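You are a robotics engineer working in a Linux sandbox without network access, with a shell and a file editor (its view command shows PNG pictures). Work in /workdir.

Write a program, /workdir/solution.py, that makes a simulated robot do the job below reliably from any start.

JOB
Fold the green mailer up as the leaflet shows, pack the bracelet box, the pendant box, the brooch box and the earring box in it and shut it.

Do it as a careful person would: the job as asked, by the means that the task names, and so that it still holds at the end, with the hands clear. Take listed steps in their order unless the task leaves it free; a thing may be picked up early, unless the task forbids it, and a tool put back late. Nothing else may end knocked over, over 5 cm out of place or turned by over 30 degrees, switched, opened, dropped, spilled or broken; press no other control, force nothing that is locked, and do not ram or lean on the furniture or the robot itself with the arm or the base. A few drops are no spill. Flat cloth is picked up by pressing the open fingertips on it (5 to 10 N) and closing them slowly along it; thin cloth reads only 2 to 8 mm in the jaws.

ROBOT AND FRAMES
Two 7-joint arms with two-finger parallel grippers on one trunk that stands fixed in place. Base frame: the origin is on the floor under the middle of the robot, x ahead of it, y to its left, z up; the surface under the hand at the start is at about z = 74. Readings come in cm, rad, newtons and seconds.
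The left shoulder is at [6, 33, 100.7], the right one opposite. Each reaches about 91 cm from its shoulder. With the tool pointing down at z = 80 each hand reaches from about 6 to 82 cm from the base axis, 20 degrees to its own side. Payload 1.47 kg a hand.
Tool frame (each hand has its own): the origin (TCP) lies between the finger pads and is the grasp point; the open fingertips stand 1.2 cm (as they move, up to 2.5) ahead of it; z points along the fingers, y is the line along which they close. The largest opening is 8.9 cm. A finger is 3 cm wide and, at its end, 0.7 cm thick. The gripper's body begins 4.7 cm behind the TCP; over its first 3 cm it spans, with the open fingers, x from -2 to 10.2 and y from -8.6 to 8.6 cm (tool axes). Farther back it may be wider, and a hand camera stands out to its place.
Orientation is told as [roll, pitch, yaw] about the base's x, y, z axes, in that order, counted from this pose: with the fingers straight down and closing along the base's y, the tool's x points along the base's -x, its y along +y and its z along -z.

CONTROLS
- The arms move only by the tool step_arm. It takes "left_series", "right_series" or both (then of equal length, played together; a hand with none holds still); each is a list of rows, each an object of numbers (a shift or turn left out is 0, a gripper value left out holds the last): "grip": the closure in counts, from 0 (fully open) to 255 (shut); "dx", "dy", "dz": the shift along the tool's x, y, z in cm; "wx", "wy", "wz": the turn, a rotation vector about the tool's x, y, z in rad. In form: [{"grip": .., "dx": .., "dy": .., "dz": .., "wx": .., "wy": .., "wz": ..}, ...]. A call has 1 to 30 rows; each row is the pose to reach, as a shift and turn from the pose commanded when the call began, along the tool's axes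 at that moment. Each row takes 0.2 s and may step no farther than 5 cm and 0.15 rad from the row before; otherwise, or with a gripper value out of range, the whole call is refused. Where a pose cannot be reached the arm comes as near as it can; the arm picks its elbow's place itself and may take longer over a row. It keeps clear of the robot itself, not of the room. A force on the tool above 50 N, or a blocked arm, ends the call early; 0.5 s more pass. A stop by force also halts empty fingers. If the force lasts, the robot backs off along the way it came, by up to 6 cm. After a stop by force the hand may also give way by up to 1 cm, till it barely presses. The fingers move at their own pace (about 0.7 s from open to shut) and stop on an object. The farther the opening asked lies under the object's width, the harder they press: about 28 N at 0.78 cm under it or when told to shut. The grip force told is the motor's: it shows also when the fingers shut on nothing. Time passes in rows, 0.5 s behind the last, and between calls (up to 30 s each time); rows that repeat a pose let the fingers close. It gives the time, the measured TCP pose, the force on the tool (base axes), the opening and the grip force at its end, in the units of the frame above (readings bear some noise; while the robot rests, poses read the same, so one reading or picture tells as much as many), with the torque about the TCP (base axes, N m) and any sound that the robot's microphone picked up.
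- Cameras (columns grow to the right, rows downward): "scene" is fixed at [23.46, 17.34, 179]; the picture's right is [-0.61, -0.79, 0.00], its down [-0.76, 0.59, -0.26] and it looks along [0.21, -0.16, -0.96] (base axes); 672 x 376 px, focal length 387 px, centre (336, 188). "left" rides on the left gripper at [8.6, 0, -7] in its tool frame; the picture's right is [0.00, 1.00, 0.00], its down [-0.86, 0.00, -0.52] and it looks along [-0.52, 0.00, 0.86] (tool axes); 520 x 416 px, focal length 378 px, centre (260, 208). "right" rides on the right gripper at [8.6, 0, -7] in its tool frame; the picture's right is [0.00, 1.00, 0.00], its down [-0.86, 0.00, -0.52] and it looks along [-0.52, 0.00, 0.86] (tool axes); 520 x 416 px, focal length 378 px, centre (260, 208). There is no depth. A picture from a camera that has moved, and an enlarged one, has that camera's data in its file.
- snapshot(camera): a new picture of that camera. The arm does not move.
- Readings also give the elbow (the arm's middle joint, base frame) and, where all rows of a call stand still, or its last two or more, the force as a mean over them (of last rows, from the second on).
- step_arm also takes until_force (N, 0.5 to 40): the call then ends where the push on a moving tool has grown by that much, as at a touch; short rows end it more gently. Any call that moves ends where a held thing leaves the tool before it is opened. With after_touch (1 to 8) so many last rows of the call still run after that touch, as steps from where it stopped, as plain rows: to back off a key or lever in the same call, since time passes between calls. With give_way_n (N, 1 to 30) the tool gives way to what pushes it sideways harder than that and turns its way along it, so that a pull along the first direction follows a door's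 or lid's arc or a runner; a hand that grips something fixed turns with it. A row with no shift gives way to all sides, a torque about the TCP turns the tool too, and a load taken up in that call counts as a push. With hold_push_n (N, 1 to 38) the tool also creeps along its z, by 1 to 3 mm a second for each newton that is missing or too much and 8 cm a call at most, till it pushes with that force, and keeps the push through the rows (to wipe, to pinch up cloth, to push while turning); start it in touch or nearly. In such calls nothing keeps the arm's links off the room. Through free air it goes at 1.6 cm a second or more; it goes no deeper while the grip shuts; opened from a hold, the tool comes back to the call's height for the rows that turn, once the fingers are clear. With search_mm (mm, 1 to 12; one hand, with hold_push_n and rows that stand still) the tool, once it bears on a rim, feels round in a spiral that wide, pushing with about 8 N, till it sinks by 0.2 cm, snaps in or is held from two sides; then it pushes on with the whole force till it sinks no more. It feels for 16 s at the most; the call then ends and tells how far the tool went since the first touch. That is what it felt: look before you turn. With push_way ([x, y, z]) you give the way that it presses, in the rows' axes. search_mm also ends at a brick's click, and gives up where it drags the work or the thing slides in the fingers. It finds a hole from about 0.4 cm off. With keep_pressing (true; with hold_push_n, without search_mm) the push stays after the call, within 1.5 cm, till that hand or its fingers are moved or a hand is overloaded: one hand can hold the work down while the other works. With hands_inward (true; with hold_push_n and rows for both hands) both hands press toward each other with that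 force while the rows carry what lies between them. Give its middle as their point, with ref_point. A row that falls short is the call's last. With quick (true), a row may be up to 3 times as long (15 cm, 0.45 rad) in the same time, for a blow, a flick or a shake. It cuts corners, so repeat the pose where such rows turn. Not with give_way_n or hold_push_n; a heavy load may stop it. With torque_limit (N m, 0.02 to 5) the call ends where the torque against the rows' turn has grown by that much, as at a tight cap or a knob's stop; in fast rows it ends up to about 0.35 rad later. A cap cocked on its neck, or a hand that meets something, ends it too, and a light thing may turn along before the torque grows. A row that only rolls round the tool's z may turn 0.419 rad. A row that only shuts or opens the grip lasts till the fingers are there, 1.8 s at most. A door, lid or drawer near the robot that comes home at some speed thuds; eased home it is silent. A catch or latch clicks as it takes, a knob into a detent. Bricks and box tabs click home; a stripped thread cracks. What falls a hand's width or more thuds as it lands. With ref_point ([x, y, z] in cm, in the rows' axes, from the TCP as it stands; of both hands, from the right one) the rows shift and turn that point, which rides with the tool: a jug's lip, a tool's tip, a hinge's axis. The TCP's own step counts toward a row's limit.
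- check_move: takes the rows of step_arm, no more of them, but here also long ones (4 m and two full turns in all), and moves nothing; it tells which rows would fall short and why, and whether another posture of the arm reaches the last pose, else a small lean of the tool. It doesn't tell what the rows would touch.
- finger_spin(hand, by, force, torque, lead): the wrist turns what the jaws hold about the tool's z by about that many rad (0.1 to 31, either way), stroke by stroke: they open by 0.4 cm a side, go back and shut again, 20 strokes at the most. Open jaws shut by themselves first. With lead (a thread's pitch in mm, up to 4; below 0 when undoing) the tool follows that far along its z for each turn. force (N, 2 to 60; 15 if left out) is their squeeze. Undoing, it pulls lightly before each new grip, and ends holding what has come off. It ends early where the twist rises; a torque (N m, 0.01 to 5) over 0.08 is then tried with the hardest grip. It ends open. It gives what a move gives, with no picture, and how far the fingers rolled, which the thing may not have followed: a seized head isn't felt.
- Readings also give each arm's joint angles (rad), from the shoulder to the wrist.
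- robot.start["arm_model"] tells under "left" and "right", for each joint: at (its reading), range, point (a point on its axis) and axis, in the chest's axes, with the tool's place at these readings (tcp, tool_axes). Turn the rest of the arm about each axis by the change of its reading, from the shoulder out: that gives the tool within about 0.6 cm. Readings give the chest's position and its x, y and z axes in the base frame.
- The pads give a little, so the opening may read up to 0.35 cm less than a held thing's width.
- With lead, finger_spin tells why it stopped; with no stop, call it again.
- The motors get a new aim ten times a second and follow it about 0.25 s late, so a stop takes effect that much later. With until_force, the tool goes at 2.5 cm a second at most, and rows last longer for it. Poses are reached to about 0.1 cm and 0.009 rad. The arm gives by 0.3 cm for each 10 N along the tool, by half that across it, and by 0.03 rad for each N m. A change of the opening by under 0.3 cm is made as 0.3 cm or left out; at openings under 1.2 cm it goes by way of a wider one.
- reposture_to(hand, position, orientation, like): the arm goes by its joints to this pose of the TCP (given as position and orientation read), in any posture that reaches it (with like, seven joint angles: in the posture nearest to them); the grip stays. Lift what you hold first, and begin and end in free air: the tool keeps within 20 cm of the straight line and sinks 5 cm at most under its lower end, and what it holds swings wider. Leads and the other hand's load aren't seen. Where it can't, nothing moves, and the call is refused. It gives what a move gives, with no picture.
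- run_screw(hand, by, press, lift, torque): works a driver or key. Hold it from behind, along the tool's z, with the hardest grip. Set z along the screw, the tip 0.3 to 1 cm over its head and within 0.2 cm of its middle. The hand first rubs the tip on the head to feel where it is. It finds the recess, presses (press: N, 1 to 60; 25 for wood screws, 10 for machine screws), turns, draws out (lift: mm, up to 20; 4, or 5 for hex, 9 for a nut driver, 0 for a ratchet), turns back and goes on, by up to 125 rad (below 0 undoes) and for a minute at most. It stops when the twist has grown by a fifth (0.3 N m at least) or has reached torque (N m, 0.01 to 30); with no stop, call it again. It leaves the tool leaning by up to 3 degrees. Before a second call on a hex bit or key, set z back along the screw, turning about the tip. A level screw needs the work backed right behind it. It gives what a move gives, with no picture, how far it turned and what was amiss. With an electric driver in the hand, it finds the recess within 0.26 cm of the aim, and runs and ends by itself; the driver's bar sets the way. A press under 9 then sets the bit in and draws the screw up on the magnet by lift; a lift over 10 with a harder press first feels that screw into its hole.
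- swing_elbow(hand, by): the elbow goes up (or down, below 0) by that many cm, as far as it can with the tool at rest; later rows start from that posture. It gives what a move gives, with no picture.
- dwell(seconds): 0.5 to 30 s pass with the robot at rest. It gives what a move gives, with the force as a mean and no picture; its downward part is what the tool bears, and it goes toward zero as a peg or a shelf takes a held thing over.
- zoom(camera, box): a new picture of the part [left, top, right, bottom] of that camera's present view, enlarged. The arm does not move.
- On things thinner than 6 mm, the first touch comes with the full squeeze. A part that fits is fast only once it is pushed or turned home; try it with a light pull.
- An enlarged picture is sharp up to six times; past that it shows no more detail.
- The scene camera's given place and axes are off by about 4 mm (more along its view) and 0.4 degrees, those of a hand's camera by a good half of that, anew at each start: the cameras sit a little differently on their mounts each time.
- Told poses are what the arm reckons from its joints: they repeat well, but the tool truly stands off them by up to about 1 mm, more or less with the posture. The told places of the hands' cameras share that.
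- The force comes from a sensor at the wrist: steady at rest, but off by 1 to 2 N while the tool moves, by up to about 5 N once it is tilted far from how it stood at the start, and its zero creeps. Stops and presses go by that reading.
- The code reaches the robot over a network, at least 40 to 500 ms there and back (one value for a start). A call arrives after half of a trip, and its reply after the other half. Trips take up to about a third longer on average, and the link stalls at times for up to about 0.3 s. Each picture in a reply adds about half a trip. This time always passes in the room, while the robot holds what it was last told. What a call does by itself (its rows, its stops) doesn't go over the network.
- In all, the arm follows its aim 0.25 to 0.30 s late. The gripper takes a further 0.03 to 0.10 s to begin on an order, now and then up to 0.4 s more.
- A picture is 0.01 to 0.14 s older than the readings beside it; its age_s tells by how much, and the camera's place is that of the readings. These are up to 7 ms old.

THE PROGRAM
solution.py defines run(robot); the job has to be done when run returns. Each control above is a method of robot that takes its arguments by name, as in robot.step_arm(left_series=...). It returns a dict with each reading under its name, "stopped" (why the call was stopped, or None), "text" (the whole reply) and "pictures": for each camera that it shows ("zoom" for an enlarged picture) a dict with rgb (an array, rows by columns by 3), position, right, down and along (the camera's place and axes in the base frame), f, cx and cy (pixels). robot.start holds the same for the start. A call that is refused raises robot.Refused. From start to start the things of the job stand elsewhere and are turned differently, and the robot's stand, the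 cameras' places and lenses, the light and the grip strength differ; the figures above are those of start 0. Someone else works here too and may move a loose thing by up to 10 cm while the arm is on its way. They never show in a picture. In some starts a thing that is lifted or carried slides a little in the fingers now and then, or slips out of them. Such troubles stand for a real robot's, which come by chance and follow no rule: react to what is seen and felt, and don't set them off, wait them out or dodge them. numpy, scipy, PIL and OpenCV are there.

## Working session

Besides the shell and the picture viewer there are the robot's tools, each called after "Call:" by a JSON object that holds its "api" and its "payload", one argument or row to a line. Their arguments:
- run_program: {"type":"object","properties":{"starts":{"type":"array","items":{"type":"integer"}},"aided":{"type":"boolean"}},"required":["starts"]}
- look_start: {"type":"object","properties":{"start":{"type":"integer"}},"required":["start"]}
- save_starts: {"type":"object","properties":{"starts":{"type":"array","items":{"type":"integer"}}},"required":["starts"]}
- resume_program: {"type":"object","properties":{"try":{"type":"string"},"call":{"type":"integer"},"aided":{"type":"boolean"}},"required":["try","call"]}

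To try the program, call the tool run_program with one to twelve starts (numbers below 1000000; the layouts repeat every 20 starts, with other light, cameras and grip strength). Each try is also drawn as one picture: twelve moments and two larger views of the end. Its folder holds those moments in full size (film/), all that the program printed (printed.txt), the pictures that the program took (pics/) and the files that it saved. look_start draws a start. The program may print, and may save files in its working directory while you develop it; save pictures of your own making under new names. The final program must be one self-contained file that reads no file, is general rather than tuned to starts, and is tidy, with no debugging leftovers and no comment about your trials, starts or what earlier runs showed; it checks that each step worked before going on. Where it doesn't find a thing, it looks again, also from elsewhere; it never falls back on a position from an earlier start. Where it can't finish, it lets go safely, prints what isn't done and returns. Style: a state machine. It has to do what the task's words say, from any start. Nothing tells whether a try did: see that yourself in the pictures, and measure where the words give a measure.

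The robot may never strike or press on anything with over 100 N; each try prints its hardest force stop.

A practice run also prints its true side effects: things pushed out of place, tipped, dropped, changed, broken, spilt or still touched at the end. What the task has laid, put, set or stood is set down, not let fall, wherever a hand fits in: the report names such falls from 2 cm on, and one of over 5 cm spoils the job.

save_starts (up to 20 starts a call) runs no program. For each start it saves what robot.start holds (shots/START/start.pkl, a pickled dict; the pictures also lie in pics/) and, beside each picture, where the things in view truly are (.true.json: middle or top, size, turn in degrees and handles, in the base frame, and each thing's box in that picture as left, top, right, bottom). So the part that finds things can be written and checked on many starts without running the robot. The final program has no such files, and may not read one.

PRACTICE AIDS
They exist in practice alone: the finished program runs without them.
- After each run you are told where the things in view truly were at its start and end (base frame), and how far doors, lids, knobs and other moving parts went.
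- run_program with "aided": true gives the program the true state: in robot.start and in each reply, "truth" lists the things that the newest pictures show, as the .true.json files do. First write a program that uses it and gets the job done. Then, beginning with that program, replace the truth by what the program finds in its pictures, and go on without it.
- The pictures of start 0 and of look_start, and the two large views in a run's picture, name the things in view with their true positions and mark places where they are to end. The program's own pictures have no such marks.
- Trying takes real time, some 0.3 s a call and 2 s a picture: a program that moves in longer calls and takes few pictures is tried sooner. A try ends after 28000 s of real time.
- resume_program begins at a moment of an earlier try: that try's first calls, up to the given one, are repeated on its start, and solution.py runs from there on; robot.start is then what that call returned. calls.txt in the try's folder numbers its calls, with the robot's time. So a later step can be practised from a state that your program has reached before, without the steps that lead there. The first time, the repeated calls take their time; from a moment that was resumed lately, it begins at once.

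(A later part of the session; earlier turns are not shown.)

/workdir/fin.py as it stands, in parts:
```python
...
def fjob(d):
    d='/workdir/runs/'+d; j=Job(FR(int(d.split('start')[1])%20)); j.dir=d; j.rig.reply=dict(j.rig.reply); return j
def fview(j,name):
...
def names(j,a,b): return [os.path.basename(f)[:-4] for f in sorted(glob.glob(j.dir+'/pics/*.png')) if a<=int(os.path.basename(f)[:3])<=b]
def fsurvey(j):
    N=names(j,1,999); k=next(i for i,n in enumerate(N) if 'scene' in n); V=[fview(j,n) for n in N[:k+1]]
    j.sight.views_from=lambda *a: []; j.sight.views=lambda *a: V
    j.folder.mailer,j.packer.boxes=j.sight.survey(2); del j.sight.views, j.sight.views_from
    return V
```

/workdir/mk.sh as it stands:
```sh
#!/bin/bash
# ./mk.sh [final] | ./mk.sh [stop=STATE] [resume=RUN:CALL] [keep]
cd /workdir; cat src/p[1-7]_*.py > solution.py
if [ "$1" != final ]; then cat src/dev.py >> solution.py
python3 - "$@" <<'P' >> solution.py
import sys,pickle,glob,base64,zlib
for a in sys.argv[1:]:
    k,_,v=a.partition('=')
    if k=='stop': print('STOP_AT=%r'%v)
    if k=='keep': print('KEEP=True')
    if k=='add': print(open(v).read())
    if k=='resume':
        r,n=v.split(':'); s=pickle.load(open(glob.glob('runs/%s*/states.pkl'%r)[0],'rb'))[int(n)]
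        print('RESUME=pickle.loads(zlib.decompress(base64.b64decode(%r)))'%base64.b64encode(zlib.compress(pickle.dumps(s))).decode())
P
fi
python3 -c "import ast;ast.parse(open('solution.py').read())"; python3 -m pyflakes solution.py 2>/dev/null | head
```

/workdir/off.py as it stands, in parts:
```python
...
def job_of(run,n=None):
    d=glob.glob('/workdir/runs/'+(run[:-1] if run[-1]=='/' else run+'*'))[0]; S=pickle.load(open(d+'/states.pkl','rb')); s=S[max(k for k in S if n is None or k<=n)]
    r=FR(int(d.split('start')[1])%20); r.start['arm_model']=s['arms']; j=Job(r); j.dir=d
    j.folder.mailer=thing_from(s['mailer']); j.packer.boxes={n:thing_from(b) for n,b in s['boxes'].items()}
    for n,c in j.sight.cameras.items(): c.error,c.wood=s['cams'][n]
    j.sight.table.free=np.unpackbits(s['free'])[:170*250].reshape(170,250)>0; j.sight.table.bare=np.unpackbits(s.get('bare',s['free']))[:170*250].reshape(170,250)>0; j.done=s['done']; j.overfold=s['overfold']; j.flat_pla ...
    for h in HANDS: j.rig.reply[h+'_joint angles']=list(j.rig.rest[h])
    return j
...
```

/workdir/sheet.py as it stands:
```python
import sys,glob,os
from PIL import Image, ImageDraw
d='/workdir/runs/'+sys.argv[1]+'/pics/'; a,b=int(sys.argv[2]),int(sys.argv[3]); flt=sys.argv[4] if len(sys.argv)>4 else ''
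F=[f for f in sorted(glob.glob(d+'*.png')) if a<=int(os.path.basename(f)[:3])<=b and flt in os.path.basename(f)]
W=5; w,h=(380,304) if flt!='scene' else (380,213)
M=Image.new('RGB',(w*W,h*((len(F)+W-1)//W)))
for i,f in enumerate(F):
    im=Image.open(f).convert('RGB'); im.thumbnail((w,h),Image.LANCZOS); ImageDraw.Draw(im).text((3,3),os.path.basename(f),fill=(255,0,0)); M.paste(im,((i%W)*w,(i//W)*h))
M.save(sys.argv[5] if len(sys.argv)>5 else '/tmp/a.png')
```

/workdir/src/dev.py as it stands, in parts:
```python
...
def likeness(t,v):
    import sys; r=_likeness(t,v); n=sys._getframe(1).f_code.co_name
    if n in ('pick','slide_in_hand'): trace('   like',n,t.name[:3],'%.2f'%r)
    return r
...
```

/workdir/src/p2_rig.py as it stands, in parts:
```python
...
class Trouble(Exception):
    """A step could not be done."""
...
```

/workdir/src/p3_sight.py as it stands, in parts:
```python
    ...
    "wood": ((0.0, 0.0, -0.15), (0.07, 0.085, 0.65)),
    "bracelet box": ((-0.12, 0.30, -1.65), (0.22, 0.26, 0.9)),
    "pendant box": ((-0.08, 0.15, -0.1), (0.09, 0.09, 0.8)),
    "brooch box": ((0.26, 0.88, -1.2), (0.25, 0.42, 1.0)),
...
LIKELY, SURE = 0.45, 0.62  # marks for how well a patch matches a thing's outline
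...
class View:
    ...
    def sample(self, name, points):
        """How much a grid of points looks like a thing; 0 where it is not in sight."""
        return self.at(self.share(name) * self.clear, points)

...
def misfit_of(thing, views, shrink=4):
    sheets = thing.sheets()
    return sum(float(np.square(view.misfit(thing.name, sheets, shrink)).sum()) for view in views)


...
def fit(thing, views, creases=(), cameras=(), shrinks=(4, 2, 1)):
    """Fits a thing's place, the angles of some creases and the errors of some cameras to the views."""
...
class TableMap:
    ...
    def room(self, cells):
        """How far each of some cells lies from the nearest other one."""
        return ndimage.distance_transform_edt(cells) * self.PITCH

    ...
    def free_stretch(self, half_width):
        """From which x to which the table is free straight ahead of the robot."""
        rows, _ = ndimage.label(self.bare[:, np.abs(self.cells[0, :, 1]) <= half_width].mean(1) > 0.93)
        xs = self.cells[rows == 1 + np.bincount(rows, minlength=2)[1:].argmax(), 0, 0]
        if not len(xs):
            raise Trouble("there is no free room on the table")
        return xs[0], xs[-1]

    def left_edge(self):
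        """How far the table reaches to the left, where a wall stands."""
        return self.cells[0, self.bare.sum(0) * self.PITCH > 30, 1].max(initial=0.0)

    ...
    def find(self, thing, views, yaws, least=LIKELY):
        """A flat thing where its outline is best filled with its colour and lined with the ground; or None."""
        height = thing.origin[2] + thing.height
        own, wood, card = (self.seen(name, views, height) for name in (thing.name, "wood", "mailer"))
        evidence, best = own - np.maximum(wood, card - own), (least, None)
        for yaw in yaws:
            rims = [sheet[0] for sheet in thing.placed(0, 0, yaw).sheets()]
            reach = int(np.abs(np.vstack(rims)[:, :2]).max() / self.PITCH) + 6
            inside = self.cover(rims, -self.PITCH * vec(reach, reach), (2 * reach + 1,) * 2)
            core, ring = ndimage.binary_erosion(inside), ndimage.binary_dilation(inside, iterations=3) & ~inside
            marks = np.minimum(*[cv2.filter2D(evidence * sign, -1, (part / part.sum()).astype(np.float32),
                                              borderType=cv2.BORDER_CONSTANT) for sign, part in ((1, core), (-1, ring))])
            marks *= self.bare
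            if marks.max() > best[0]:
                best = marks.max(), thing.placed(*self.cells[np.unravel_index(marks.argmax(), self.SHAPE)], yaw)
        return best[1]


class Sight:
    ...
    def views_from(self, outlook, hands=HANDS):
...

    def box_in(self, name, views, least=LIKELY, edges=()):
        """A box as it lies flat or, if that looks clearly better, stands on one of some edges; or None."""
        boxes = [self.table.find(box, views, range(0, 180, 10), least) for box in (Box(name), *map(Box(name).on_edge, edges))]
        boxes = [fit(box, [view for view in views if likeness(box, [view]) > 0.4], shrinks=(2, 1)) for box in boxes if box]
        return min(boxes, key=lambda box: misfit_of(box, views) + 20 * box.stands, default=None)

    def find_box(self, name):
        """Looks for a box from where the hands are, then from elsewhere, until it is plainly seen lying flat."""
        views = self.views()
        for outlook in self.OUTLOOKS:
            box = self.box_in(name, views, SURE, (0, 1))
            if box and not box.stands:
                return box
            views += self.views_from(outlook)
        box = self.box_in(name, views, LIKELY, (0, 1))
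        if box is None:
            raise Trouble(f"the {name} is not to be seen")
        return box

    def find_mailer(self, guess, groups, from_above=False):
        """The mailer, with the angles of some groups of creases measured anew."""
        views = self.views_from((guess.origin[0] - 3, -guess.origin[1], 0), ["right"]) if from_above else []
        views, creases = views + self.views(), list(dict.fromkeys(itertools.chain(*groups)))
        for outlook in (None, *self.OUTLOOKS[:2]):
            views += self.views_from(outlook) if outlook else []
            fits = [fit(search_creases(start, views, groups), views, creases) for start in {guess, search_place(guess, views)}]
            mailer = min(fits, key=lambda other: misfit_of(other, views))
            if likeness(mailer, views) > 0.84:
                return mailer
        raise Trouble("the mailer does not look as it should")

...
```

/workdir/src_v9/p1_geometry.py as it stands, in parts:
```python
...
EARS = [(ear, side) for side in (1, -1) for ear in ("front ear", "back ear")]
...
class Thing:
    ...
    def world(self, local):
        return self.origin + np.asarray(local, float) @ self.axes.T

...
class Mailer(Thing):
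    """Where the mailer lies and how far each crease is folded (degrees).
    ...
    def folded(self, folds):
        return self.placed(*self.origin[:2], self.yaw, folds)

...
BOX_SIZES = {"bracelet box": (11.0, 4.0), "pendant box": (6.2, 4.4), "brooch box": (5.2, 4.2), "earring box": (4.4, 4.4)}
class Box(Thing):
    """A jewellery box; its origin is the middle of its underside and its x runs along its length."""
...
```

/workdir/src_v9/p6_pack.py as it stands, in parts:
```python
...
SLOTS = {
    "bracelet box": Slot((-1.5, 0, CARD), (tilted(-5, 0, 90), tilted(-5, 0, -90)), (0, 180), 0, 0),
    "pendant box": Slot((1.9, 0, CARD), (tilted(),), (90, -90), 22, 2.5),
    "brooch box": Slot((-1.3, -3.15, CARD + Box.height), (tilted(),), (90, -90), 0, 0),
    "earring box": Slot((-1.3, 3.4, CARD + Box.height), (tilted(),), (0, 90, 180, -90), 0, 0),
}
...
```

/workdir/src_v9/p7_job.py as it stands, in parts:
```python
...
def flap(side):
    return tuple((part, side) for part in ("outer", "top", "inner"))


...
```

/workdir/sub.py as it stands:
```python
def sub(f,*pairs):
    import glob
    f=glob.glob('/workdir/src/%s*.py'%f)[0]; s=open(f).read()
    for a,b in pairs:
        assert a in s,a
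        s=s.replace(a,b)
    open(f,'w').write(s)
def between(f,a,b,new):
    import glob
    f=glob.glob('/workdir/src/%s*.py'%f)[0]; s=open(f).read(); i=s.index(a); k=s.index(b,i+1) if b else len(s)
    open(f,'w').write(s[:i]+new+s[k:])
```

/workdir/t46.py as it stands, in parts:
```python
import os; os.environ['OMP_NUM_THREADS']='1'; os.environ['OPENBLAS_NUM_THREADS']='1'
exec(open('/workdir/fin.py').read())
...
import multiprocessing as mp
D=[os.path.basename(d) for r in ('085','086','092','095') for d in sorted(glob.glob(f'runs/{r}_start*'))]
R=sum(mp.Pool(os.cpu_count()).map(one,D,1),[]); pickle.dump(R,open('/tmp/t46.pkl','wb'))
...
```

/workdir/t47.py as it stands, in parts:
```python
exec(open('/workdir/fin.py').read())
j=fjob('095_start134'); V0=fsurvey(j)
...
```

```bash
cd /workdir && ls runs/083_start26/pics | grep png | tr '\n' ' '; python3 sheet.py 083_start26 360 420; grep -A3 -B3 STANDS runs/091_start8/log.txt runs/093_start123/log.txt | cut -c1-150 | head -30
```

```text
368_left.png 369_right.png 370_scene.png 372_left.png 375_right.png 379_right.png 380_scene.png 388_left.png 389_right.png 390_scene.png 392_left.png 395_right.png 402_left.png 403_right.png 404_scene.png 406_left.png 409_right.png 417_left.png 418_right.png 419_scene.png 423_right.png 425_right.png 434_left.png 435_right.png 436_scene.png 439_right.png 440_scene.png 448_left.png 449_right.png 450_scene.png 454_right.png 456_right.png 465_left.png 466_right.png 467_scene.png 471_right.png 473_right.png 477_right.png 478_left.png 479_scene.png 488_left.png 489_right.png 490_scene.png 494_left.png 496_left.png 505_left.png 506_right.png 507_scene.png 511_left.png 513_left.png 517_left.png 518_right.png 519_scene.png 526_left.png 527_right.png 528_scene.png 532_right.png 534_right.png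 539_right.png 540_left.png 541_scene.png 548_left.png 549_right.png 550_scene.png 554_left.png 556_left.png 566_left.png 567_right.png 568_scene.png runs/091_start8/log.txt-   put bro [ 48. -23.] [ 17.95 -41.46   0.8 ] -34
runs/091_start8/log.txt-CLEAR #51 t116
runs/091_start8/log.txt-   seen [ 44.8   7.7 -11.4] L0.97 err [ 0.  -0.  -0.4]
runs/091_start8/log.txt:   box brooch box 3 !! STANDS [ 52.1 -35.9  33.1] err [ -2.2   0.6 -11.9]
runs/091_start8/log.txt-BREAK_IN #60 t131
runs/091_start8/log.txt-   seen [ 44.8   7.7 -11.4] L0.97 err [ 0.  -0.  -0.4] fr 0(0) ba -0(0) ba -0
runs/091_start8/log.txt-  !! Trouble('the fingers read 0.00 cm on the front wall') #83
--
runs/093_start123/log.txt-   put bro [ 46. -32.] [ 10.2  -28.76   0.8 ] 16
runs/093_start123/log.txt-CLEAR #50 t101
runs/093_start123/log.txt-   seen [35.  -8.6  1.5] L0.97 err [-0.1 -0.1 -0.5]
runs/093_start123/log.txt:   box brooch box 3 !! STANDS [ 44.6 -36.2  24.5] err [-1.4  0.9  6.5]
runs/093_start123/log.txt-   put ear [29. 17.] [ 5.48 37.    0.8 ] 25
runs/093_start123/log.txt-CLEAR #73 t145
runs/093_start123/log.txt-   seen [35.  -8.6  1.6] L0.97 err [-0.1 -0.1 -0.4]
```

View /tmp/a.png

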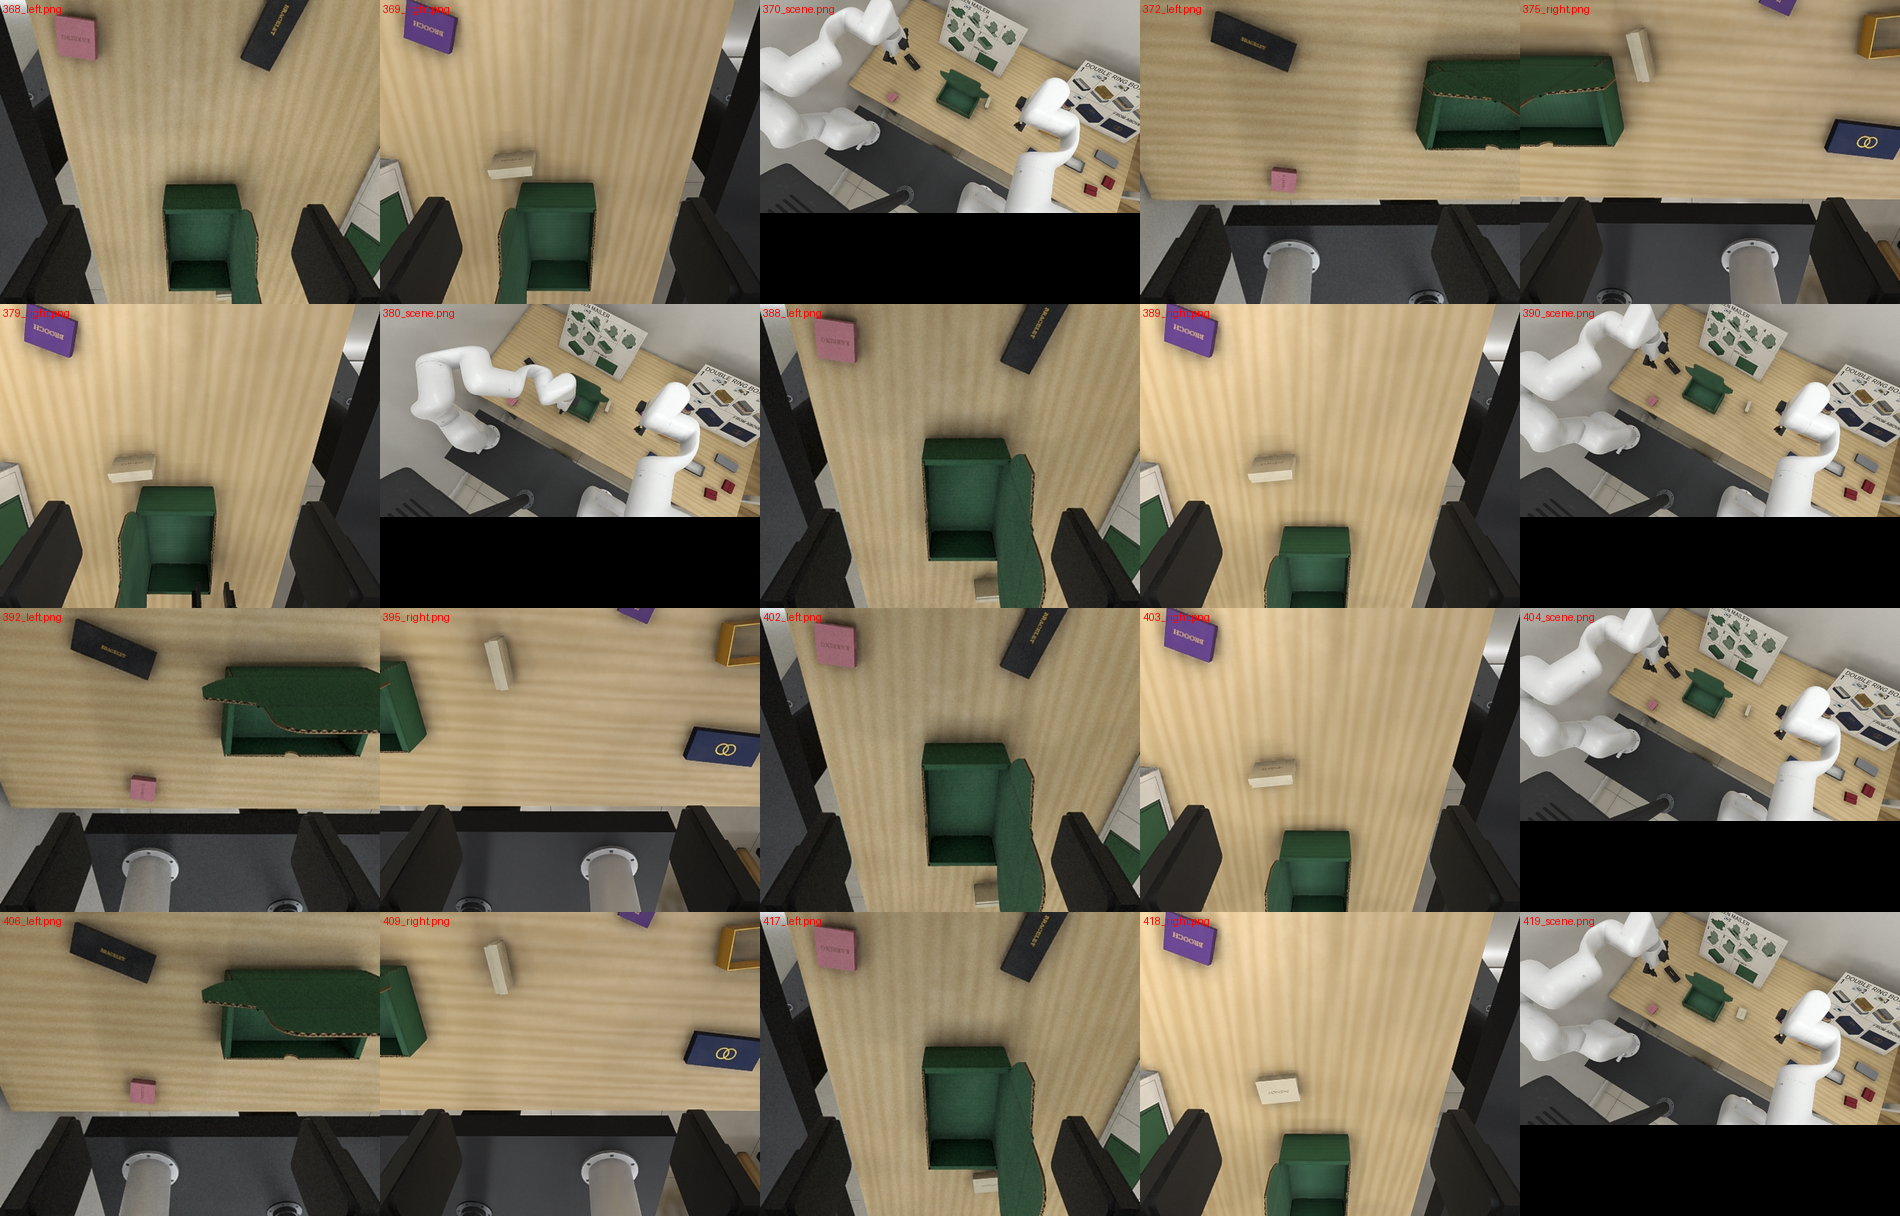

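```bash
cd /workdir && cat > t48.py <<'E'
import os; os.environ['OMP_NUM_THREADS']='1'; os.environ['OPENBLAS_NUM_THREADS']='1'
exec(open('/workdir/fin.py').read())
cv2.setNumThreads(1)
def cands(j,name,V):
    out=[]
    for b in (Box(name),*map(Box(name).on_edge,(0,1))):
        f=j.sight.table.find(b,V,range(0,180,10))
        if f is None: out.append(None); continue
        sure=j.sight.table.find(b,V,[f.yaw],SURE) is not None
        f=fit(f,[v for v in V if likeness(f,[v])>0.4],shrinks=(2,1))
        out.append((f.origin[:2].round(1),sure,round(likeness(f,V),2),round(misfit_of(f,V))))
    return out
j=job_of('083_start26'); j.rig.reply=dict(j.rig.reply)
for a,b in ((368,370),(368,375),(388,390),(388,395),(417,419)):
    print(a,b,cands(j,'pendant box',[fview(j,n) for n in names(j,a,b)]))
def one(d):
    j=fjob(d); V0=fsurvey(j); out=[]
    for name in ('pendant box','bracelet box'):
        for V in (V0[-3:],V0[:2]+V0[-3:],V0): out.append((d,name,len(V),j.packer.boxes[name].origin[:2],cands(j,name,V)))
    return out
import multiprocessing as mp
D=[os.path.basename(d) for r in ('092','095') for d in sorted(glob.glob(f'runs/{r}_start*'))]
R=sum(mp.Pool(2).map(one,D,1),[]); pickle.dump(R,open('/tmp/t48.pkl','wb'))
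for d,name,n,t,C in R:
    if any(c and c[1] and np.linalg.norm(c[0]-t)>8 for c in C) or C[0] is None or not C[0][1] or np.linalg.norm(C[0][0]-t)>1:
        print(d[-3:],name[:3],n,*[c and (round(np.linalg.norm(c[0]-t)),'S' if c[1] else 'l',c[2],c[3]) for c in C])
E
time python3 t48.py
```

```text
368 370 [None, (array([ 50.1, -14.7]), True, 0.74, 2146), (array([66.1, -4.1]), True, 0.52, 2177)]
368 375 [None, (array([ 50.1, -14.8]), True, 0.81, 2520), (array([66.1, -4.1]), True, 0.52, 2601)]
388 390 [None, (array([ 50.1, -14.7]), True, 0.81, 2467), (array([66.1, -4.2]), True, 0.5, 2500)]
388 395 [None, (array([ 50.1, -14.8]), True, 0.82, 2835), (array([66.2, -3.8]), True, 0.51, 2918)]
417 419 [(array([ 49.7, -11.4]), True, 0.89, 2202), (array([66.6, -6.7]), True, 0.7, 2301), (array([66.1, -3.9]), True, 0.54, 2316)]
120 pen 3 (0, 'S', 0.98, 2956) (26, 'l', 0.52, 3135) (27, 'S', 0.53, 3137)
120 pen 5 (0, 'S', 0.99, 3048) (26, 'l', 0.52, 3246) (27, 'S', 0.53, 3247)
120 bra 3 None None (4, 'l', 0.12, 1615)
120 bra 7 (0, 'S', 0.88, 3745) None (29, 'S', 0.54, 4007)
121 pen 3 (0, 'S', 0.96, 2541) (14, 'S', 0.83, 2617) (14, 'S', 0.65, 2655)
121 pen 5 (0, 'S', 0.95, 2898) (38, 'S', 0.7, 3104) (35, 'S', 0.54, 3125)
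121 pen 7 (0, 'S', 0.96, 4307) (32, 'S', 0.55, 4594) (5, 'S', 0.11, 4651)
121 bra 3 (0, 'S', 0.65, 2374) None (39, 'S', 0.51, 2377)
122 pen 3 (54, 'l', 0.77, 1663) (38, 'S', 0.34, 1754) (40, 'S', 0.39, 1747)
122 pen 5 (0, 'S', 0.95, 2670) (38, 'S', 0.29, 2768) (31, 'S', 0.19, 2802)
122 pen 7 (0, 'S', 0.96, 5123) (38, 'S', 0.29, 5364) (31, 'S', 0.19, 5398)
122 bra 3 (0, 'S', 0.84, 3050) None (47, 'S', 0.58, 3165)
123 pen 3 (0, 'S', 0.92, 4258) (38, 'S', 0.62, 4231) (38, 'S', 0.59, 4242)
123 pen 5 (0, 'S', 0.95, 5131) (38, 'S', 0.62, 5161) (2, 'S', 0.11, 5184)
123 pen 7 (0, 'S', 0.95, 9286) (38, 'S', 0.63, 9302) (2, 'S', 0.11, 9338)
123 bra 3 (0, 'S', 0.88, 1742) None (18, 'S', 0.31, 1963)
123 bra 5 (0, 'S', 0.87, 3838) None (18, 'S', 0.13, 4215)
123 bra 7 (0, 'S', 0.85, 3847) None (18, 'S', 0.1, 4357)
124 pen 3 (0, 'S', 0.97, 2026) (27, 'S', 0.74, 2221) (26, 'l', 0.71, 2228)
124 pen 5 (0, 'S', 0.95, 2476) (27, 'S', 0.74, 2762) (26, 'l', 0.71, 2768)
124 pen 7 (0, 'S', 0.96, 6128) (27, 'S', 0.73, 6578) (26, 'l', 0.7, 6587)
125 pen 3 (0, 'S', 0.96, 3730) (16, 'S', 0.53, 3901) (14, 'S', 0.56, 3901)
125 pen 5 (0, 'S', 0.96, 5434) (16, 'S', 0.53, 5684) (14, 'S', 0.56, 5684)
126 pen 3 (0, 'S', 0.97, 2244) (48, 'l', 0.47, 2336) (45, 'S', 0.5, 2344)
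126 pen 5 (0, 'S', 0.96, 2549) (48, 'l', 0.47, 2731) (45, 'S', 0.5, 2739)
126 bra 7 (0, 'S', 0.87, 5252) (36, 'l', 0.46, 5865) (32, 'S', 0.67, 5838)
127 pen 3 (0, 'S', 0.95, 2483) (41, 'S', 0.81, 2595) (40, 'S', 0.52, 2594)
127 bra 3 (0, 'S', 0.81, 2121) (24, 'l', 0.65, 2266) (25, 'S', 0.54, 2293)
128 pen 3 (0, 'S', 0.95, 5902) (19, 'S', 0.6, 6003) (19, 'S', 0.65, 6003)
128 pen 5 (0, 'S', 0.95, 8748) (19, 'S', 0.6, 8850) (19, 'S', 0.65, 8850)
128 pen 7 (0, 'S', 0.96, 9570) (17, 'S', 0.58, 9729) (19, 'S', 0.65, 9729)
128 bra 7 (0, 'S', 0.9, 5968) None (26, 'S', 0.34, 6356)
130 pen 3 (0, 'S', 0.98, 2150) (34, 'l', 0.74, 2372) (33, 'S', 0.61, 2376)
130 pen 5 (0, 'S', 0.97, 2317) (1, 'l', 0.58, 2422) (33, 'S', 0.61, 2550)
130 bra 3 (0, 'S', 0.78, 1417) None (15, 'S', 0.04, 1599)
130 bra 5 (0, 'S', 0.8, 2663) None (15, 'S', 0.03, 2919)
130 bra 7 (0, 'S', 0.8, 2687) None (15, 'S', 0.03, 2944)
133 pen 3 (0, 'S', 0.93, 4039) (12, 'l', 0.72, 4053) (15, 'S', 0.58, 4058)
133 pen 5 (0, 'S', 0.93, 5613) (12, 'l', 0.72, 5627) (15, 'S', 0.58, 5632)
133 pen 7 (0, 'S', 0.95, 6950) (2, 'l', 0.7, 6960) (15, 'S', 0.16, 6993)
134 pen 3 (0, 'S', 0.97, 2301) (37, 'l', 0.79, 2466) (50, 'S', 0.6, 2503)
134 pen 5 (0, 'S', 0.97, 2879) (25, 'l', 0.73, 3255) (31, 'S', 0.4, 3279)
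134 pen 7 (0, 'S', 0.97, 5424) (27, 'l', 0.76, 5872) (30, 'S', 0.2, 5940)
134 bra 3 (0, 'S', 0.79, 2446) None (33, 'S', 0.46, 2624)
134 bra 7 (0, 'S', 0.77, 4711) None (15, 'S', 0.17, 5169)
135 pen 3 (0, 'S', 0.98, 8340) (44, 'l', 0.56, 8539) (41, 'S', 0.55, 8540)
135 pen 5 (0, 'S', 0.96, 12863) (44, 'l', 0.56, 13218) (41, 'S', 0.55, 13219)
135 pen 7 (0, 'S', 0.96, 13726) (45, 'S', 0.5, 14179) (35, 'S', 0.53, 14165)
135 bra 7 (0, 'S', 0.85, 3372) (1, 'l', 0.86, 3393) (47, 'S', 0.3, 3577)
136 pen 3 (0, 'S', 0.89, 5597) (21, 'S', 0.63, 5617) (21, 'S', 0.65, 5618)
136 pen 5 (0, 'S', 0.89, 7419) (21, 'S', 0.63, 7469) (21, 'S', 0.65, 7469)
137 pen 3 (0, 'S', 0.88, 2562) (23, 'S', 0.57, 2569) (23, 'S', 0.57, 2569)
137 pen 5 (0, 'S', 0.95, 4329) (23, 'S', 0.57, 4494) (23, 'S', 0.57, 4495)
138 bra 3 (0, 'S', 0.84, 2459) (2, 'l', 0.47, 2617) (16, 'S', 0.27, 2668)
138 bra 5 (0, 'S', 0.84, 4840) (2, 'l', 0.44, 5128) (16, 'S', 0.12, 5213)
138 bra 7 (0, 'S', 0.83, 4863) (2, 'l', 0.42, 5239) (16, 'S', 0.08, 5376)
139 pen 3 (0, 'S', 0.98, 1858) (22, 'S', 0.7, 2065) (21, 'S', 0.66, 2072)
139 pen 5 (0, 'S', 0.97, 2009) (22, 'S', 0.7, 2354) (21, 'S', 0.66, 2361)
139 pen 7 (0, 'S', 0.97, 4226) (22, 'S', 0.74, 4646) (21, 'l', 0.67, 4657)
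real	3m33.314s
user	6m41.245s
sys	0m1.378s
```

```bash
cd /workdir && cat > ed.py <<'E'
exec(open('sub.py').read())
sub('p3',
('''        """A flat thing where its outline is best filled with its colour and lined with the ground; or None."""
        height = thing.origin[2] + thing.height
''','''        """A thing where its top is best filled with its colour and lined with the ground; or None.
        It is only sought where that top shows against the bare table, as the leaflet has the same colours."""
        height, sought = thing.origin[2] + thing.height, self.room(self.bare) > 1.2 * thing.height - 1
'''),
('marks *= self.bare','marks *= sought'))
between('p3','    def box_in(self','    def find_mailer(','''    def box_in(self, name, views, least=LIKELY, edges=()):
        """A box as it lies flat or, if that suits the same patch clearly better, stands on one of some edges; or None."""
        flat, *standing = [self.table.find(box, views, range(0, 180, 10), least) for box in (Box(name), *map(Box(name).on_edge, edges))]
        boxes = [fit(box, [view for view in views if likeness(box, [view]) > 0.4], shrinks=(2, 1)) for box in (flat, *standing)
                 if box and np.linalg.norm(box.origin - (flat or box).origin) < 8]
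        return min(boxes, key=lambda box: misfit_of(box, views) + 20 * box.stands, default=None)

    def find_box(self, name):
        """Looks for a box from where the hands are, then from elsewhere; seen aslant, a flat box may seem to stand."""
        views = self.views()
        box = self.box_in(name, views, SURE, (0, 1))
        for outlook in self.OUTLOOKS:
            if box is None or box.stands:
                views += self.views_from(outlook)
                box = self.box_in(name, views, SURE, (0, 1))
        box = box or self.box_in(name, views, LIKELY, (0, 1))
        if box is None:
            raise Trouble(f"the {name} is not to be seen")
        return box

''')
E
python3 ed.py; time python3 t48.py
```

```text
368 370 [None, (array([ 50.1, -14.7]), True, 0.74, 2146), None]
368 375 [None, (array([ 50.1, -14.8]), True, 0.81, 2520), None]
388 390 [None, (array([ 50.1, -14.7]), True, 0.81, 2467), None]
388 395 [None, (array([ 50.1, -14.8]), True, 0.82, 2835), None]
417 419 [(array([ 49.7, -11.4]), True, 0.89, 2202), None, None]
120 bra 3 None None (4, 'l', 0.12, 1615)
121 pen 3 (0, 'S', 0.96, 2541) (14, 'S', 0.83, 2615) (14, 'S', 0.66, 2654)
121 pen 5 (0, 'S', 0.95, 2898) (32, 'S', 0.55, 3085) (5, 'S', 0.16, 3114)
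121 pen 7 (0, 'S', 0.96, 4307) (32, 'S', 0.55, 4594) (5, 'S', 0.11, 4651)
122 pen 3 None (38, 'S', 0.34, 1754) (40, 'S', 0.39, 1747)
122 pen 5 (0, 'S', 0.95, 2670) (38, 'S', 0.29, 2768) (40, 'S', 0.31, 2762)
122 pen 7 (0, 'S', 0.96, 5123) (38, 'S', 0.29, 5364) (40, 'S', 0.31, 5358)
123 bra 3 (0, 'S', 0.88, 1742) None (18, 'S', 0.31, 1963)
123 bra 5 (0, 'S', 0.87, 3838) None (18, 'S', 0.13, 4215)
123 bra 7 (0, 'S', 0.85, 3847) None (18, 'S', 0.1, 4357)
126 bra 7 (0, 'S', 0.87, 5252) None (20, 'S', 0.07, 5948)
127 bra 3 (0, 'S', 0.81, 2121) None (14, 'S', 0.42, 2284)
130 bra 3 (0, 'S', 0.78, 1417) None (15, 'S', 0.04, 1599)
130 bra 5 (0, 'S', 0.8, 2663) None (15, 'S', 0.03, 2919)
130 bra 7 (0, 'S', 0.8, 2687) None (15, 'S', 0.03, 2944)
134 bra 7 (0, 'S', 0.77, 4711) None (15, 'S', 0.17, 5169)
135 pen 7 (0, 'S', 0.96, 13726) (1, 'l', 0.78, 13905) (35, 'S', 0.53, 14165)
135 bra 7 (0, 'S', 0.85, 3372) (1, 'l', 0.86, 3393) (45, 'S', 0.47, 3575)
138 bra 3 (0, 'S', 0.84, 2459) (2, 'l', 0.47, 2617) (16, 'S', 0.27, 2668)
138 bra 5 (0, 'S', 0.84, 4840) (2, 'l', 0.44, 5128) (16, 'S', 0.12, 5213)
138 bra 7 (0, 'S', 0.83, 4863) (2, 'l', 0.42, 5239) (16, 'S', 0.08, 5376)
real	3m16.040s
user	6m9.394s
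sys	0m2.051s
```

```bash
cd /workdir && cat > t49.py <<'E'
import os; os.environ['OMP_NUM_THREADS']='1'; os.environ['OPENBLAS_NUM_THREADS']='1'
exec(open('/workdir/fin.py').read())
cv2.setNumThreads(1)
import sys
def one(d):
    j=fjob(d); V0=fsurvey(j); N=names(j,250,999); out=[]
    near,far=j.sight.table.free_stretch(14); y=min(0,max(48.5,j.sight.table.left_edge())-52)
    m=Mailer(max(44,near+8),y,0).folded(dict.fromkeys(['front','back',*EARS,*flap(1),*flap(-1)],90.0))
    grid = np.stack(np.meshgrid(np.arange(-5.25, 5.5, 0.5), np.arange(-8.25, 8.5, 0.5), [2.8]), -1)[:, :, 0]
    first={}; before={n:0 for n in BOX_SIZES}
    for i in range(len(N)-2):
        if [n[4:] for n in N[i:i+3]]==['left','right','scene'] and int(N[i+2][:3])-int(N[i][:3])==2 and len(first)<4:
            V=[fview(j,n) for n in N[i:i+3]]; f=fit(m,V,shrinks=(8,4,2)); L=likeness(f,V)
            if L<0.84: continue
            for n in BOX_SIZES:
                a=np.array([v.sample(n,f.world(grid)).sum()/4 for v in V])/math.prod(BOX_SIZES[n])
                if n not in first:
                    if np.median(a)>0.36: first[n]=(a.round(1),round(L,2))
                    else: before[n]=max(before[n],np.median(a))
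    return d[-3:]+' '+' | '.join('%s %.2f>%s L%s'%(n[:3],before[n],*first.get(n,(None,None))) for n in SLOTS)
import multiprocessing as mp
D=[os.path.basename(d) for r in sys.argv[1:] for d in sorted(glob.glob(f'runs/{r}_start*'))]
print('\n'.join(mp.Pool(2).map(one,D,1)))
E
time python3 t49.py 092 095
```

```text
120 bra 0.00>[0.8 0.8 0.8] L0.93 | pen 0.00>[0.9 1.  1.1] L0.9 | bro 0.00>[1.  1.1 0.8] L0.89 | ear 0.03>[1.1 1.2 1.1] L0.88
121 bra 0.00>[0.8 0.8 0.8] L0.94 | pen 0.00>[0.9 1.  1. ] L0.94 | bro 0.00>[1.  1.  0.9] L0.93 | ear 0.04>[1.2 1.3 1.1] L0.93
122 bra 0.00>[0.8 0.8 0.8] L0.93 | pen 0.00>[1.  1.  1.1] L0.93 | bro 0.00>[1.1 1.1 0.9] L0.92 | ear 0.04>[1.3 1.4 1.2] L0.91
123 bra 0.00>None LNone | pen 0.00>None LNone | bro 0.00>None LNone | ear 0.00>None LNone
124 bra 0.00>[0.8 0.8 0.9] L0.94 | pen 0.00>[1.  0.9 1. ] L0.94 | bro 0.00>[1.1 1.1 0.9] L0.94 | ear 0.04>[1.1 1.3 1.1] L0.93
125 bra 0.00>[0.8 0.8 0.8] L0.94 | pen 0.00>[0.9 0.9 1.1] L0.94 | bro 0.00>[1.1 1.1 0.9] L0.93 | ear 0.04>[1.2 1.3 1.1] L0.93
126 bra 0.00>[0.8 0.8 0.8] L0.95 | pen 0.00>[0.9 1.  1. ] L0.95 | bro 0.00>[1.  1.  0.9] L0.94 | ear 0.03>[1.2 1.3 1.1] L0.94
127 bra 0.00>[0.8 0.8 0.9] L0.96 | pen 0.00>[1. 1. 1.] L0.96 | bro 0.00>[1.1 1.  0.9] L0.95 | ear 0.03>[1.1 1.3 1. ] L0.95
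128 bra 0.00>[0.8 0.8 0.8] L0.94 | pen 0.00>[0.9 0.9 1. ] L0.93 | bro 0.00>[1.  1.1 0.9] L0.93 | ear 0.03>[1.1 1.3 1.1] L0.93
129 bra 0.00>[0.8 0.8 0.8] L0.93 | pen 0.00>[0.9 1.  1. ] L0.93 | bro 0.00>[1.1 1.1 0.8] L0.93 | ear 0.04>[1.2 1.3 1. ] L0.92
130 bra 0.00>[0.8 0.8 0.9] L0.95 | pen 0.00>[1. 1. 1.] L0.95 | bro 0.00>[1.1 1.  0.9] L0.95 | ear 0.03>[1.1 1.3 1.1] L0.95
131 bra 0.00>[0.8 0.8 0.9] L0.93 | pen 0.00>[0.9 1.  1. ] L0.94 | bro 0.00>[1.  1.  0.9] L0.94 | ear 0.04>[1.2 1.3 1. ] L0.93
132 bra 0.00>[0.8 0.8 0.9] L0.95 | pen 0.00>[1.  0.9 1. ] L0.94 | bro 0.00>[1.1 1.1 0.9] L0.94 | ear 0.04>[1.2 1.3 1.1] L0.94
133 bra 0.00>[0.8 0.8 0.8] L0.91 | pen 0.00>[1. 1. 1.] L0.91 | bro 0.00>[1.1 1.  0.9] L0.91 | ear 0.05>[1.2 1.3 1.1] L0.91
134 bra 0.00>[0.8 0.8 0.9] L0.93 | pen 0.00>None LNone | bro 0.00>None LNone | ear 0.00>None LNone
135 bra 0.00>[0.8 0.8 0.8] L0.93 | pen 0.00>[0.9 0.9 1.1] L0.93 | bro 0.00>[1.  1.1 0.9] L0.93 | ear 0.04>[1.2 1.3 1.1] L0.93
136 bra 0.00>[0.8 0.8 0.8] L0.93 | pen 0.00>[1.  0.9 1.1] L0.94 | bro 0.00>[1.1 1.1 0.8] L0.93 | ear 0.04>[1.2 1.3 1.1] L0.93
137 bra 0.00>[0.8 0.8 0. ] L0.94 | pen 0.00>[0.9 1.  0. ] L0.93 | bro 0.00>[1. 1. 0.] L0.93 | ear 0.03>[1.1 1.4 0. ] L0.93
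138 bra 0.00>[0.8 0.8 0.8] L0.93 | pen 0.00>[0.9 0.9 1. ] L0.92 | bro 0.00>[1.  1.1 0.9] L0.92 | ear 0.03>[1.2 1.3 1.1] L0.92
139 bra 0.00>[0.8 0.8 0.8] L0.94 | pen 0.00>[1.  0.9 1. ] L0.94 | bro 0.00>[1.  1.  0.9] L0.94 | ear 0.04>[1.2 1.3 1.1] L0.93
real	3m0.884s
user	5m44.763s
sys	0m2.018s
```

```bash
cd /workdir && ./mk.sh final && rm -rf src_v10 && cp -r src src_v10 && tail -3 solution.py
```

```text
def run(robot):
    Job(robot).run()
```

Call:
{"api": "run_program", "payload": {
  "starts": [134,140,141,142,143,144,145,146,147,148,149,150]
}}

```text
start 134: the program ran to its end; ended at 1139 s after 527 calls; force stops 0; side effects: none; picture: runs/098_start134/film.png
truly, at the start (base frame, cm): green mailer middle [34.7, -9.2, 74.1], turned -79.0 degrees; bracelet box middle [49.2, 16.5, 74.8], turned -173.0 degrees; green mailer inside top [35.1, -9.1, 74.3], turned -79.0 degrees; pendant box middle [54.5, -32.0, 74.8], turned 49.0 degrees; brooch box middle [68.7, -26.6, 74.8], turned -177.0 degrees; earring box middle [45.1, 28.0, 74.8], turned -87.0 degrees; green mailer left back ear middle [40.8, 4.2, 74.1], turned to 0.0 degrees (shut 90.0, open 0.0); green mailer left lid wing middle [49.5, 4.7, 74.1], turned to 0.0 degrees (shut 90.0, open 0.0); green mailer left inner wall middle [31.1, 9.8, 74.1], turned to 0.0 degrees (shut 90.0, open 0.0); green mailer left wall top middle [31.7, 6.6, 74.1], turned to 0.0 degrees (shut 90.0, open 0.0); green mailer left outer wall middle [32.3, 3.4, 74.1], turned to -0.0 degrees (shut 90.0, open 0.0); green mailer right inner wall middle [38.3, -28.1, 74.1], turned to 0.0 degrees (shut 90.0, open 0.0); green mailer right wall top middle [37.7, -25.0, 74.1], turned to 0.0 degrees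 (shut 90.0, open 0.0); green mailer right outer wall middle [37.1, -21.7, 74.1], turned to -0.0 degrees (shut 90.0, open 0.0); green mailer lid middle [51.5, -6.0, 74.1], turned to -0.0 degrees (shut 90.0, open 0.0); green mailer back wall middle [43.2, -7.6, 74.1], turned to -0.0 degrees (shut 90.0, open 0.0)
truly, at the end (base frame, cm): green mailer right wall top middle [43.9, -9.6, 80.1], turned to 89.2 degrees (shut 90.0, open 0.0); green mailer left wall top middle [43.5, 9.4, 80.1], turned to 86.6 degrees (shut 90.0, open 0.0); green mailer right outer wall middle [43.9, -9.9, 77.1], turned to 89.5 degrees (shut 90.0, open 0.0); green mailer left outer wall middle [43.5, 9.8, 77.1], turned to 89.5 degrees (shut 90.0, open 0.0); green mailer right lid wing middle [43.9, -8.8, 77.6], turned to 89.0 degrees (shut 90.0, open 0.0); green mailer right inner wall middle [43.9, -9.2, 77.2], turned to 90.1 degrees (shut 90.0, open 0.0); green mailer left lid wing middle [43.6, 8.6, 77.7], turned to 89.0 degrees (shut 90.0, open 0.0); green mailer left inner wall middle [43.5, 9.0, 77.2], turned to 92.7 degrees (shut 90.0, open 0.0); green mailer lid middle [43.7, -0.1, 79.8], turned to 91.2 degrees (shut 90.0, open 0.0); ring box lid middle [36.5, -54.5, 74.8], turned -97.0 degrees; green mailer front wall middle [38.0, -0.2, 77.1], turned to 89.2 degrees (shut 90.0, open 0.0); green mailer tuck flap middle [38.3, -0.2, 77.0], turned to 88.4 degrees (shut 90.0, open 0.0); green mailer back wall middle [49.3, 0.0, 77.1], turned to 91.2 degrees (shut 90.0, open 0.0)
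truly, parts that move: green mailer left back ear turns from 90 (shut) to 0 (open) degrees: 0 at the start, -34.6 to 144.3 on the way, 89.5 at the end; green mailer left lid wing turns from 90 (shut) to 0 (open) degrees: 0 at the start, 0 to 167.8 on the way, 89 at the end; green mailer left inner wall turns from 90 (shut) to 0 (open) degrees: 0 at the start, 0 to 109.3 on the way, 92.7 at the end; green mailer left wall top turns from 90 (shut) to 0 (open) degrees: 0 at the start, 0 to 98.7 on the way, 86.6 at the end; green mailer left outer wall turns from 90 (shut) to 0 (open) degrees: -0 at the start, -0 to 90.5 on the way, 89.5 at the end; green mailer right inner wall turns from 90 (shut) to 0 (open) degrees: 0 at the start, 0 to 107.8 on the way, 90.1 at the end; green mailer right wall top turns from 90 (shut) to 0 (open) degrees: 0 at the start, -0.4 to 99 on the way, 89.2 at the end; green mailer right outer wall turns from 90 (shut) to 0 (open) degrees: -0 at the start, -0 to 90.5 on the way, 89.5 at the end

start 140: the program ran to its end; ended at 1045 s after 458 calls; force stops 1, the hardest at 55 N; side effects: none; picture: runs/098_start140/film.png
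truly, at the start (base frame, cm): green mailer middle [35.7, 1.6, 74.1], turned -126.0 degrees; bracelet box middle [36.1, 38.7, 74.8], turned -138.0 degrees; green mailer inside top [36.1, 1.3, 74.3], turned -126.0 degrees; pendant box middle [59.0, -26.3, 74.8], turned 133.0 degrees; brooch box middle [29.7, -32.3, 74.8], turned -165.0 degrees; earring box middle [60.0, 17.8, 74.8], turned -160.0 degrees; green mailer left wall top middle [45.1, 14.6, 74.1], turned to 0.0 degrees (shut 90.0, open 0.0); green mailer left outer wall middle [43.2, 12.0, 74.1], turned to -0.0 degrees (shut 90.0, open 0.0); green mailer left inner wall middle [47.0, 17.3, 74.1], turned to 0.0 degrees (shut 90.0, open 0.0); green mailer left front ear middle [35.9, 16.2, 74.1], turned to -0.0 degrees (shut 90.0, open 0.0); green mailer left back ear middle [49.6, 6.4, 74.1], turned to 0.0 degrees (shut 90.0, open 0.0); green mailer right lid wing middle [43.3, -17.3, 74.1], turned to 0.0 degrees (shut 90.0, open 0.0); green mailer right back ear middle [35.6, -13.1, 74.1], turned to 0.0 degrees (shut 90.0, open 0.0); green mailer lid middle [49.6, -8.4, 74.1], turned to -0.0 degrees (shut 90.0, open 0.0); green mailer front wall middle [28.8, 6.6, 74.1], turned to 0.0 degrees (shut 90.0, open 0.0); green mailer back wall middle [42.7, -3.5, 74.1], turned to -0.0 degrees (shut 90.0, open 0.0)
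truly, at the end (base frame, cm): green mailer middle [49.6, -13.7, 74.1], turned -88.0 degrees; bracelet box middle [36.1, 38.7, 74.8], turned -138.0 degrees; green mailer inside top [50.0, -13.7, 74.3], turned -88.0 degrees; pendant box middle [62.6, -27.1, 74.8], turned 133.0 degrees; brooch box middle [29.7, -32.3, 74.8], turned -165.0 degrees; earring box middle [62.1, 20.0, 74.8], turned -160.0 degrees; green mailer right lid wing middle [56.9, -24.4, 85.5], turned to 0.4 degrees (shut 90.0, open 0.0); green mailer tuck flap middle [57.5, -13.5, 93.5], turned to 1.0 degrees (shut 90.0, open 0.0); green mailer right inner wall middle [50.1, -31.8, 78.8], turned to 0.9 degrees (shut 90.0, open 0.0); green mailer right front ear middle [46.2, -23.9, 77.3], turned to 76.2 degrees (shut 90.0, open 0.0); green mailer right wall top middle [50.0, -29.0, 77.2], turned to 0.8 degrees (shut 90.0, open 0.0); green mailer lid middle [56.6, -13.5, 85.5], turned to 0.3 degrees (shut 90.0, open 0.0); green mailer right back ear middle [53.5, -23.8, 77.2], turned to 74.1 degrees (shut 90.0, open 0.0); green mailer right outer wall middle [49.9, -26.2, 75.6], turned to 28.6 degrees (shut 90.0, open 0.0); green mailer front wall middle [43.5, -13.9, 77.0], turned to 82.3 degrees (shut 90.0, open 0.0); gold box neck middle [48.0, -45.0, 75.7], turned -84.0 degrees
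truly, parts that move: green mailer left wall top turns from 90 (shut) to 0 (open) degrees: 0 at the start, -1 to 109.8 on the way, 33.9 at the end; green mailer left outer wall turns from 90 (shut) to 0 (open) degrees: -0 at the start, -0 to 90.4 on the way, 47.9 at the end; green mailer left inner wall turns from 90 (shut) to 0 (open) degrees: 0 at the start, 0 to 137.4 on the way, 80 at the end; green mailer left front ear turns from 90 (shut) to 0 (open) degrees: -0 at the start, -28.8 to 149.4 on the way, 84.4 at the end; green mailer left back ear turns from 90 (shut) to 0 (open) degrees: 0 at the start, -33.6 to 144.2 on the way, 83.3 at the end; green mailer right lid wing turns from 90 (shut) to 0 (open) degrees: 0 at the start, 0 to 0.5 on the way, 0.4 at the end; green mailer right back ear turns from 90 (shut) to 0 (open) degrees: 0 at the start, -33.6 to 145.5 on the way, 74.1 at the end; green mailer lid turns from 90 (shut) to 0 (open) degrees: -0 at the start, -0 to 8.7 on the way, 0.3 at the end
Trying to roll the left wall down: stopped in row 6 (left hand): the force on the tool passed its limit at 55 N (the readings are from after the stop).
Trying to roll the left wall down: the fingers read 4.20 cm on the side wall.
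Not done: roll the left wall down; roll the right wall down; pack the boxes; fold the tuck flap and the wings; shut the lid.

start 141: the program ran to its end; ended at 1327 s after 521 calls; force stops 0; side effects: none; picture: runs/098_start141/film.png
truly, at the start (base frame, cm): green mailer middle [36.1, 9.5, 74.1], turned -128.0 degrees; bracelet box middle [41.1, 40.5, 74.8], turned 122.0 degrees; green mailer inside top [36.5, 9.3, 74.3], turned -128.0 degrees; pendant box middle [37.0, -15.2, 74.8], turned -74.0 degrees; brooch box middle [60.1, -19.7, 74.8], turned -24.0 degrees; earring box middle [57.7, 34.8, 74.8], turned 77.0 degrees; green mailer left inner wall middle [48.1, 24.7, 74.1], turned to 0.0 degrees (shut 90.0, open 0.0); green mailer left wall top middle [46.1, 22.2, 74.1], turned to 0.0 degrees (shut 90.0, open 0.0); green mailer left front ear middle [36.9, 24.2, 74.1], turned to -0.0 degrees (shut 90.0, open 0.0); green mailer left outer wall middle [44.1, 19.6, 74.1], turned to -0.0 degrees (shut 90.0, open 0.0); green mailer right back ear middle [35.3, -5.1, 74.1], turned to 0.0 degrees (shut 90.0, open 0.0); green mailer right lid wing middle [42.8, -9.6, 74.1], turned to 0.0 degrees (shut 90.0, open 0.0); green mailer left back ear middle [50.2, 13.7, 74.1], turned to 0.0 degrees (shut 90.0, open 0.0); green mailer right outer wall middle [28.2, -0.5, 74.1], turned to -0.0 degrees (shut 90.0, open 0.0); green mailer right wall top middle [26.2, -3.1, 74.1], turned to 0.0 degrees (shut 90.0, open 0.0); green mailer lid middle [49.5, -1.0, 74.1], turned to -0.0 degrees (shut 90.0, open 0.0)
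truly, at the end (base frame, cm): green mailer left wall top middle [43.9, 9.7, 80.1], turned to 86.9 degrees (shut 90.0, open 0.0); ring box lid middle [36.5, -39.5, 74.8], turned -97.0 degrees; green mailer right wall top middle [44.6, -9.3, 80.1], turned to 90.0 degrees (shut 90.0, open 0.0); gold box neck middle [53.0, -40.0, 75.7], turned -84.0 degrees; green mailer left outer wall middle [43.9, 10.1, 77.1], turned to 89.5 degrees (shut 90.0, open 0.0); green mailer left lid wing middle [43.9, 8.9, 77.7], turned to 89.0 degrees (shut 90.0, open 0.0); green mailer right outer wall middle [44.6, -9.6, 77.1], turned to 89.5 degrees (shut 90.0, open 0.0); green mailer left inner wall middle [43.9, 9.3, 77.2], turned to 92.4 degrees (shut 90.0, open 0.0); green mailer right lid wing middle [44.6, -8.5, 77.6], turned to 89.0 degrees (shut 90.0, open 0.0); green mailer right inner wall middle [44.6, -8.9, 77.2], turned to 89.3 degrees (shut 90.0, open 0.0); green mailer lid middle [44.3, 0.2, 79.8], turned to 91.2 degrees (shut 90.0, open 0.0); ring box base middle [43.0, -55.0, 75.0], turned -90.0 degrees; green mailer front wall middle [38.5, 0.0, 77.1], turned to 89.2 degrees (shut 90.0, open 0.0); green mailer tuck flap middle [38.8, 0.0, 77.0], turned to 88.4 degrees (shut 90.0, open 0.0); green mailer back wall middle [49.8, 0.4, 77.1], turned to 91.2 degrees (shut 90.0, open 0.0); mailer leaflet middle [78.9, 14.6, 87.3], turned -86.0 degrees
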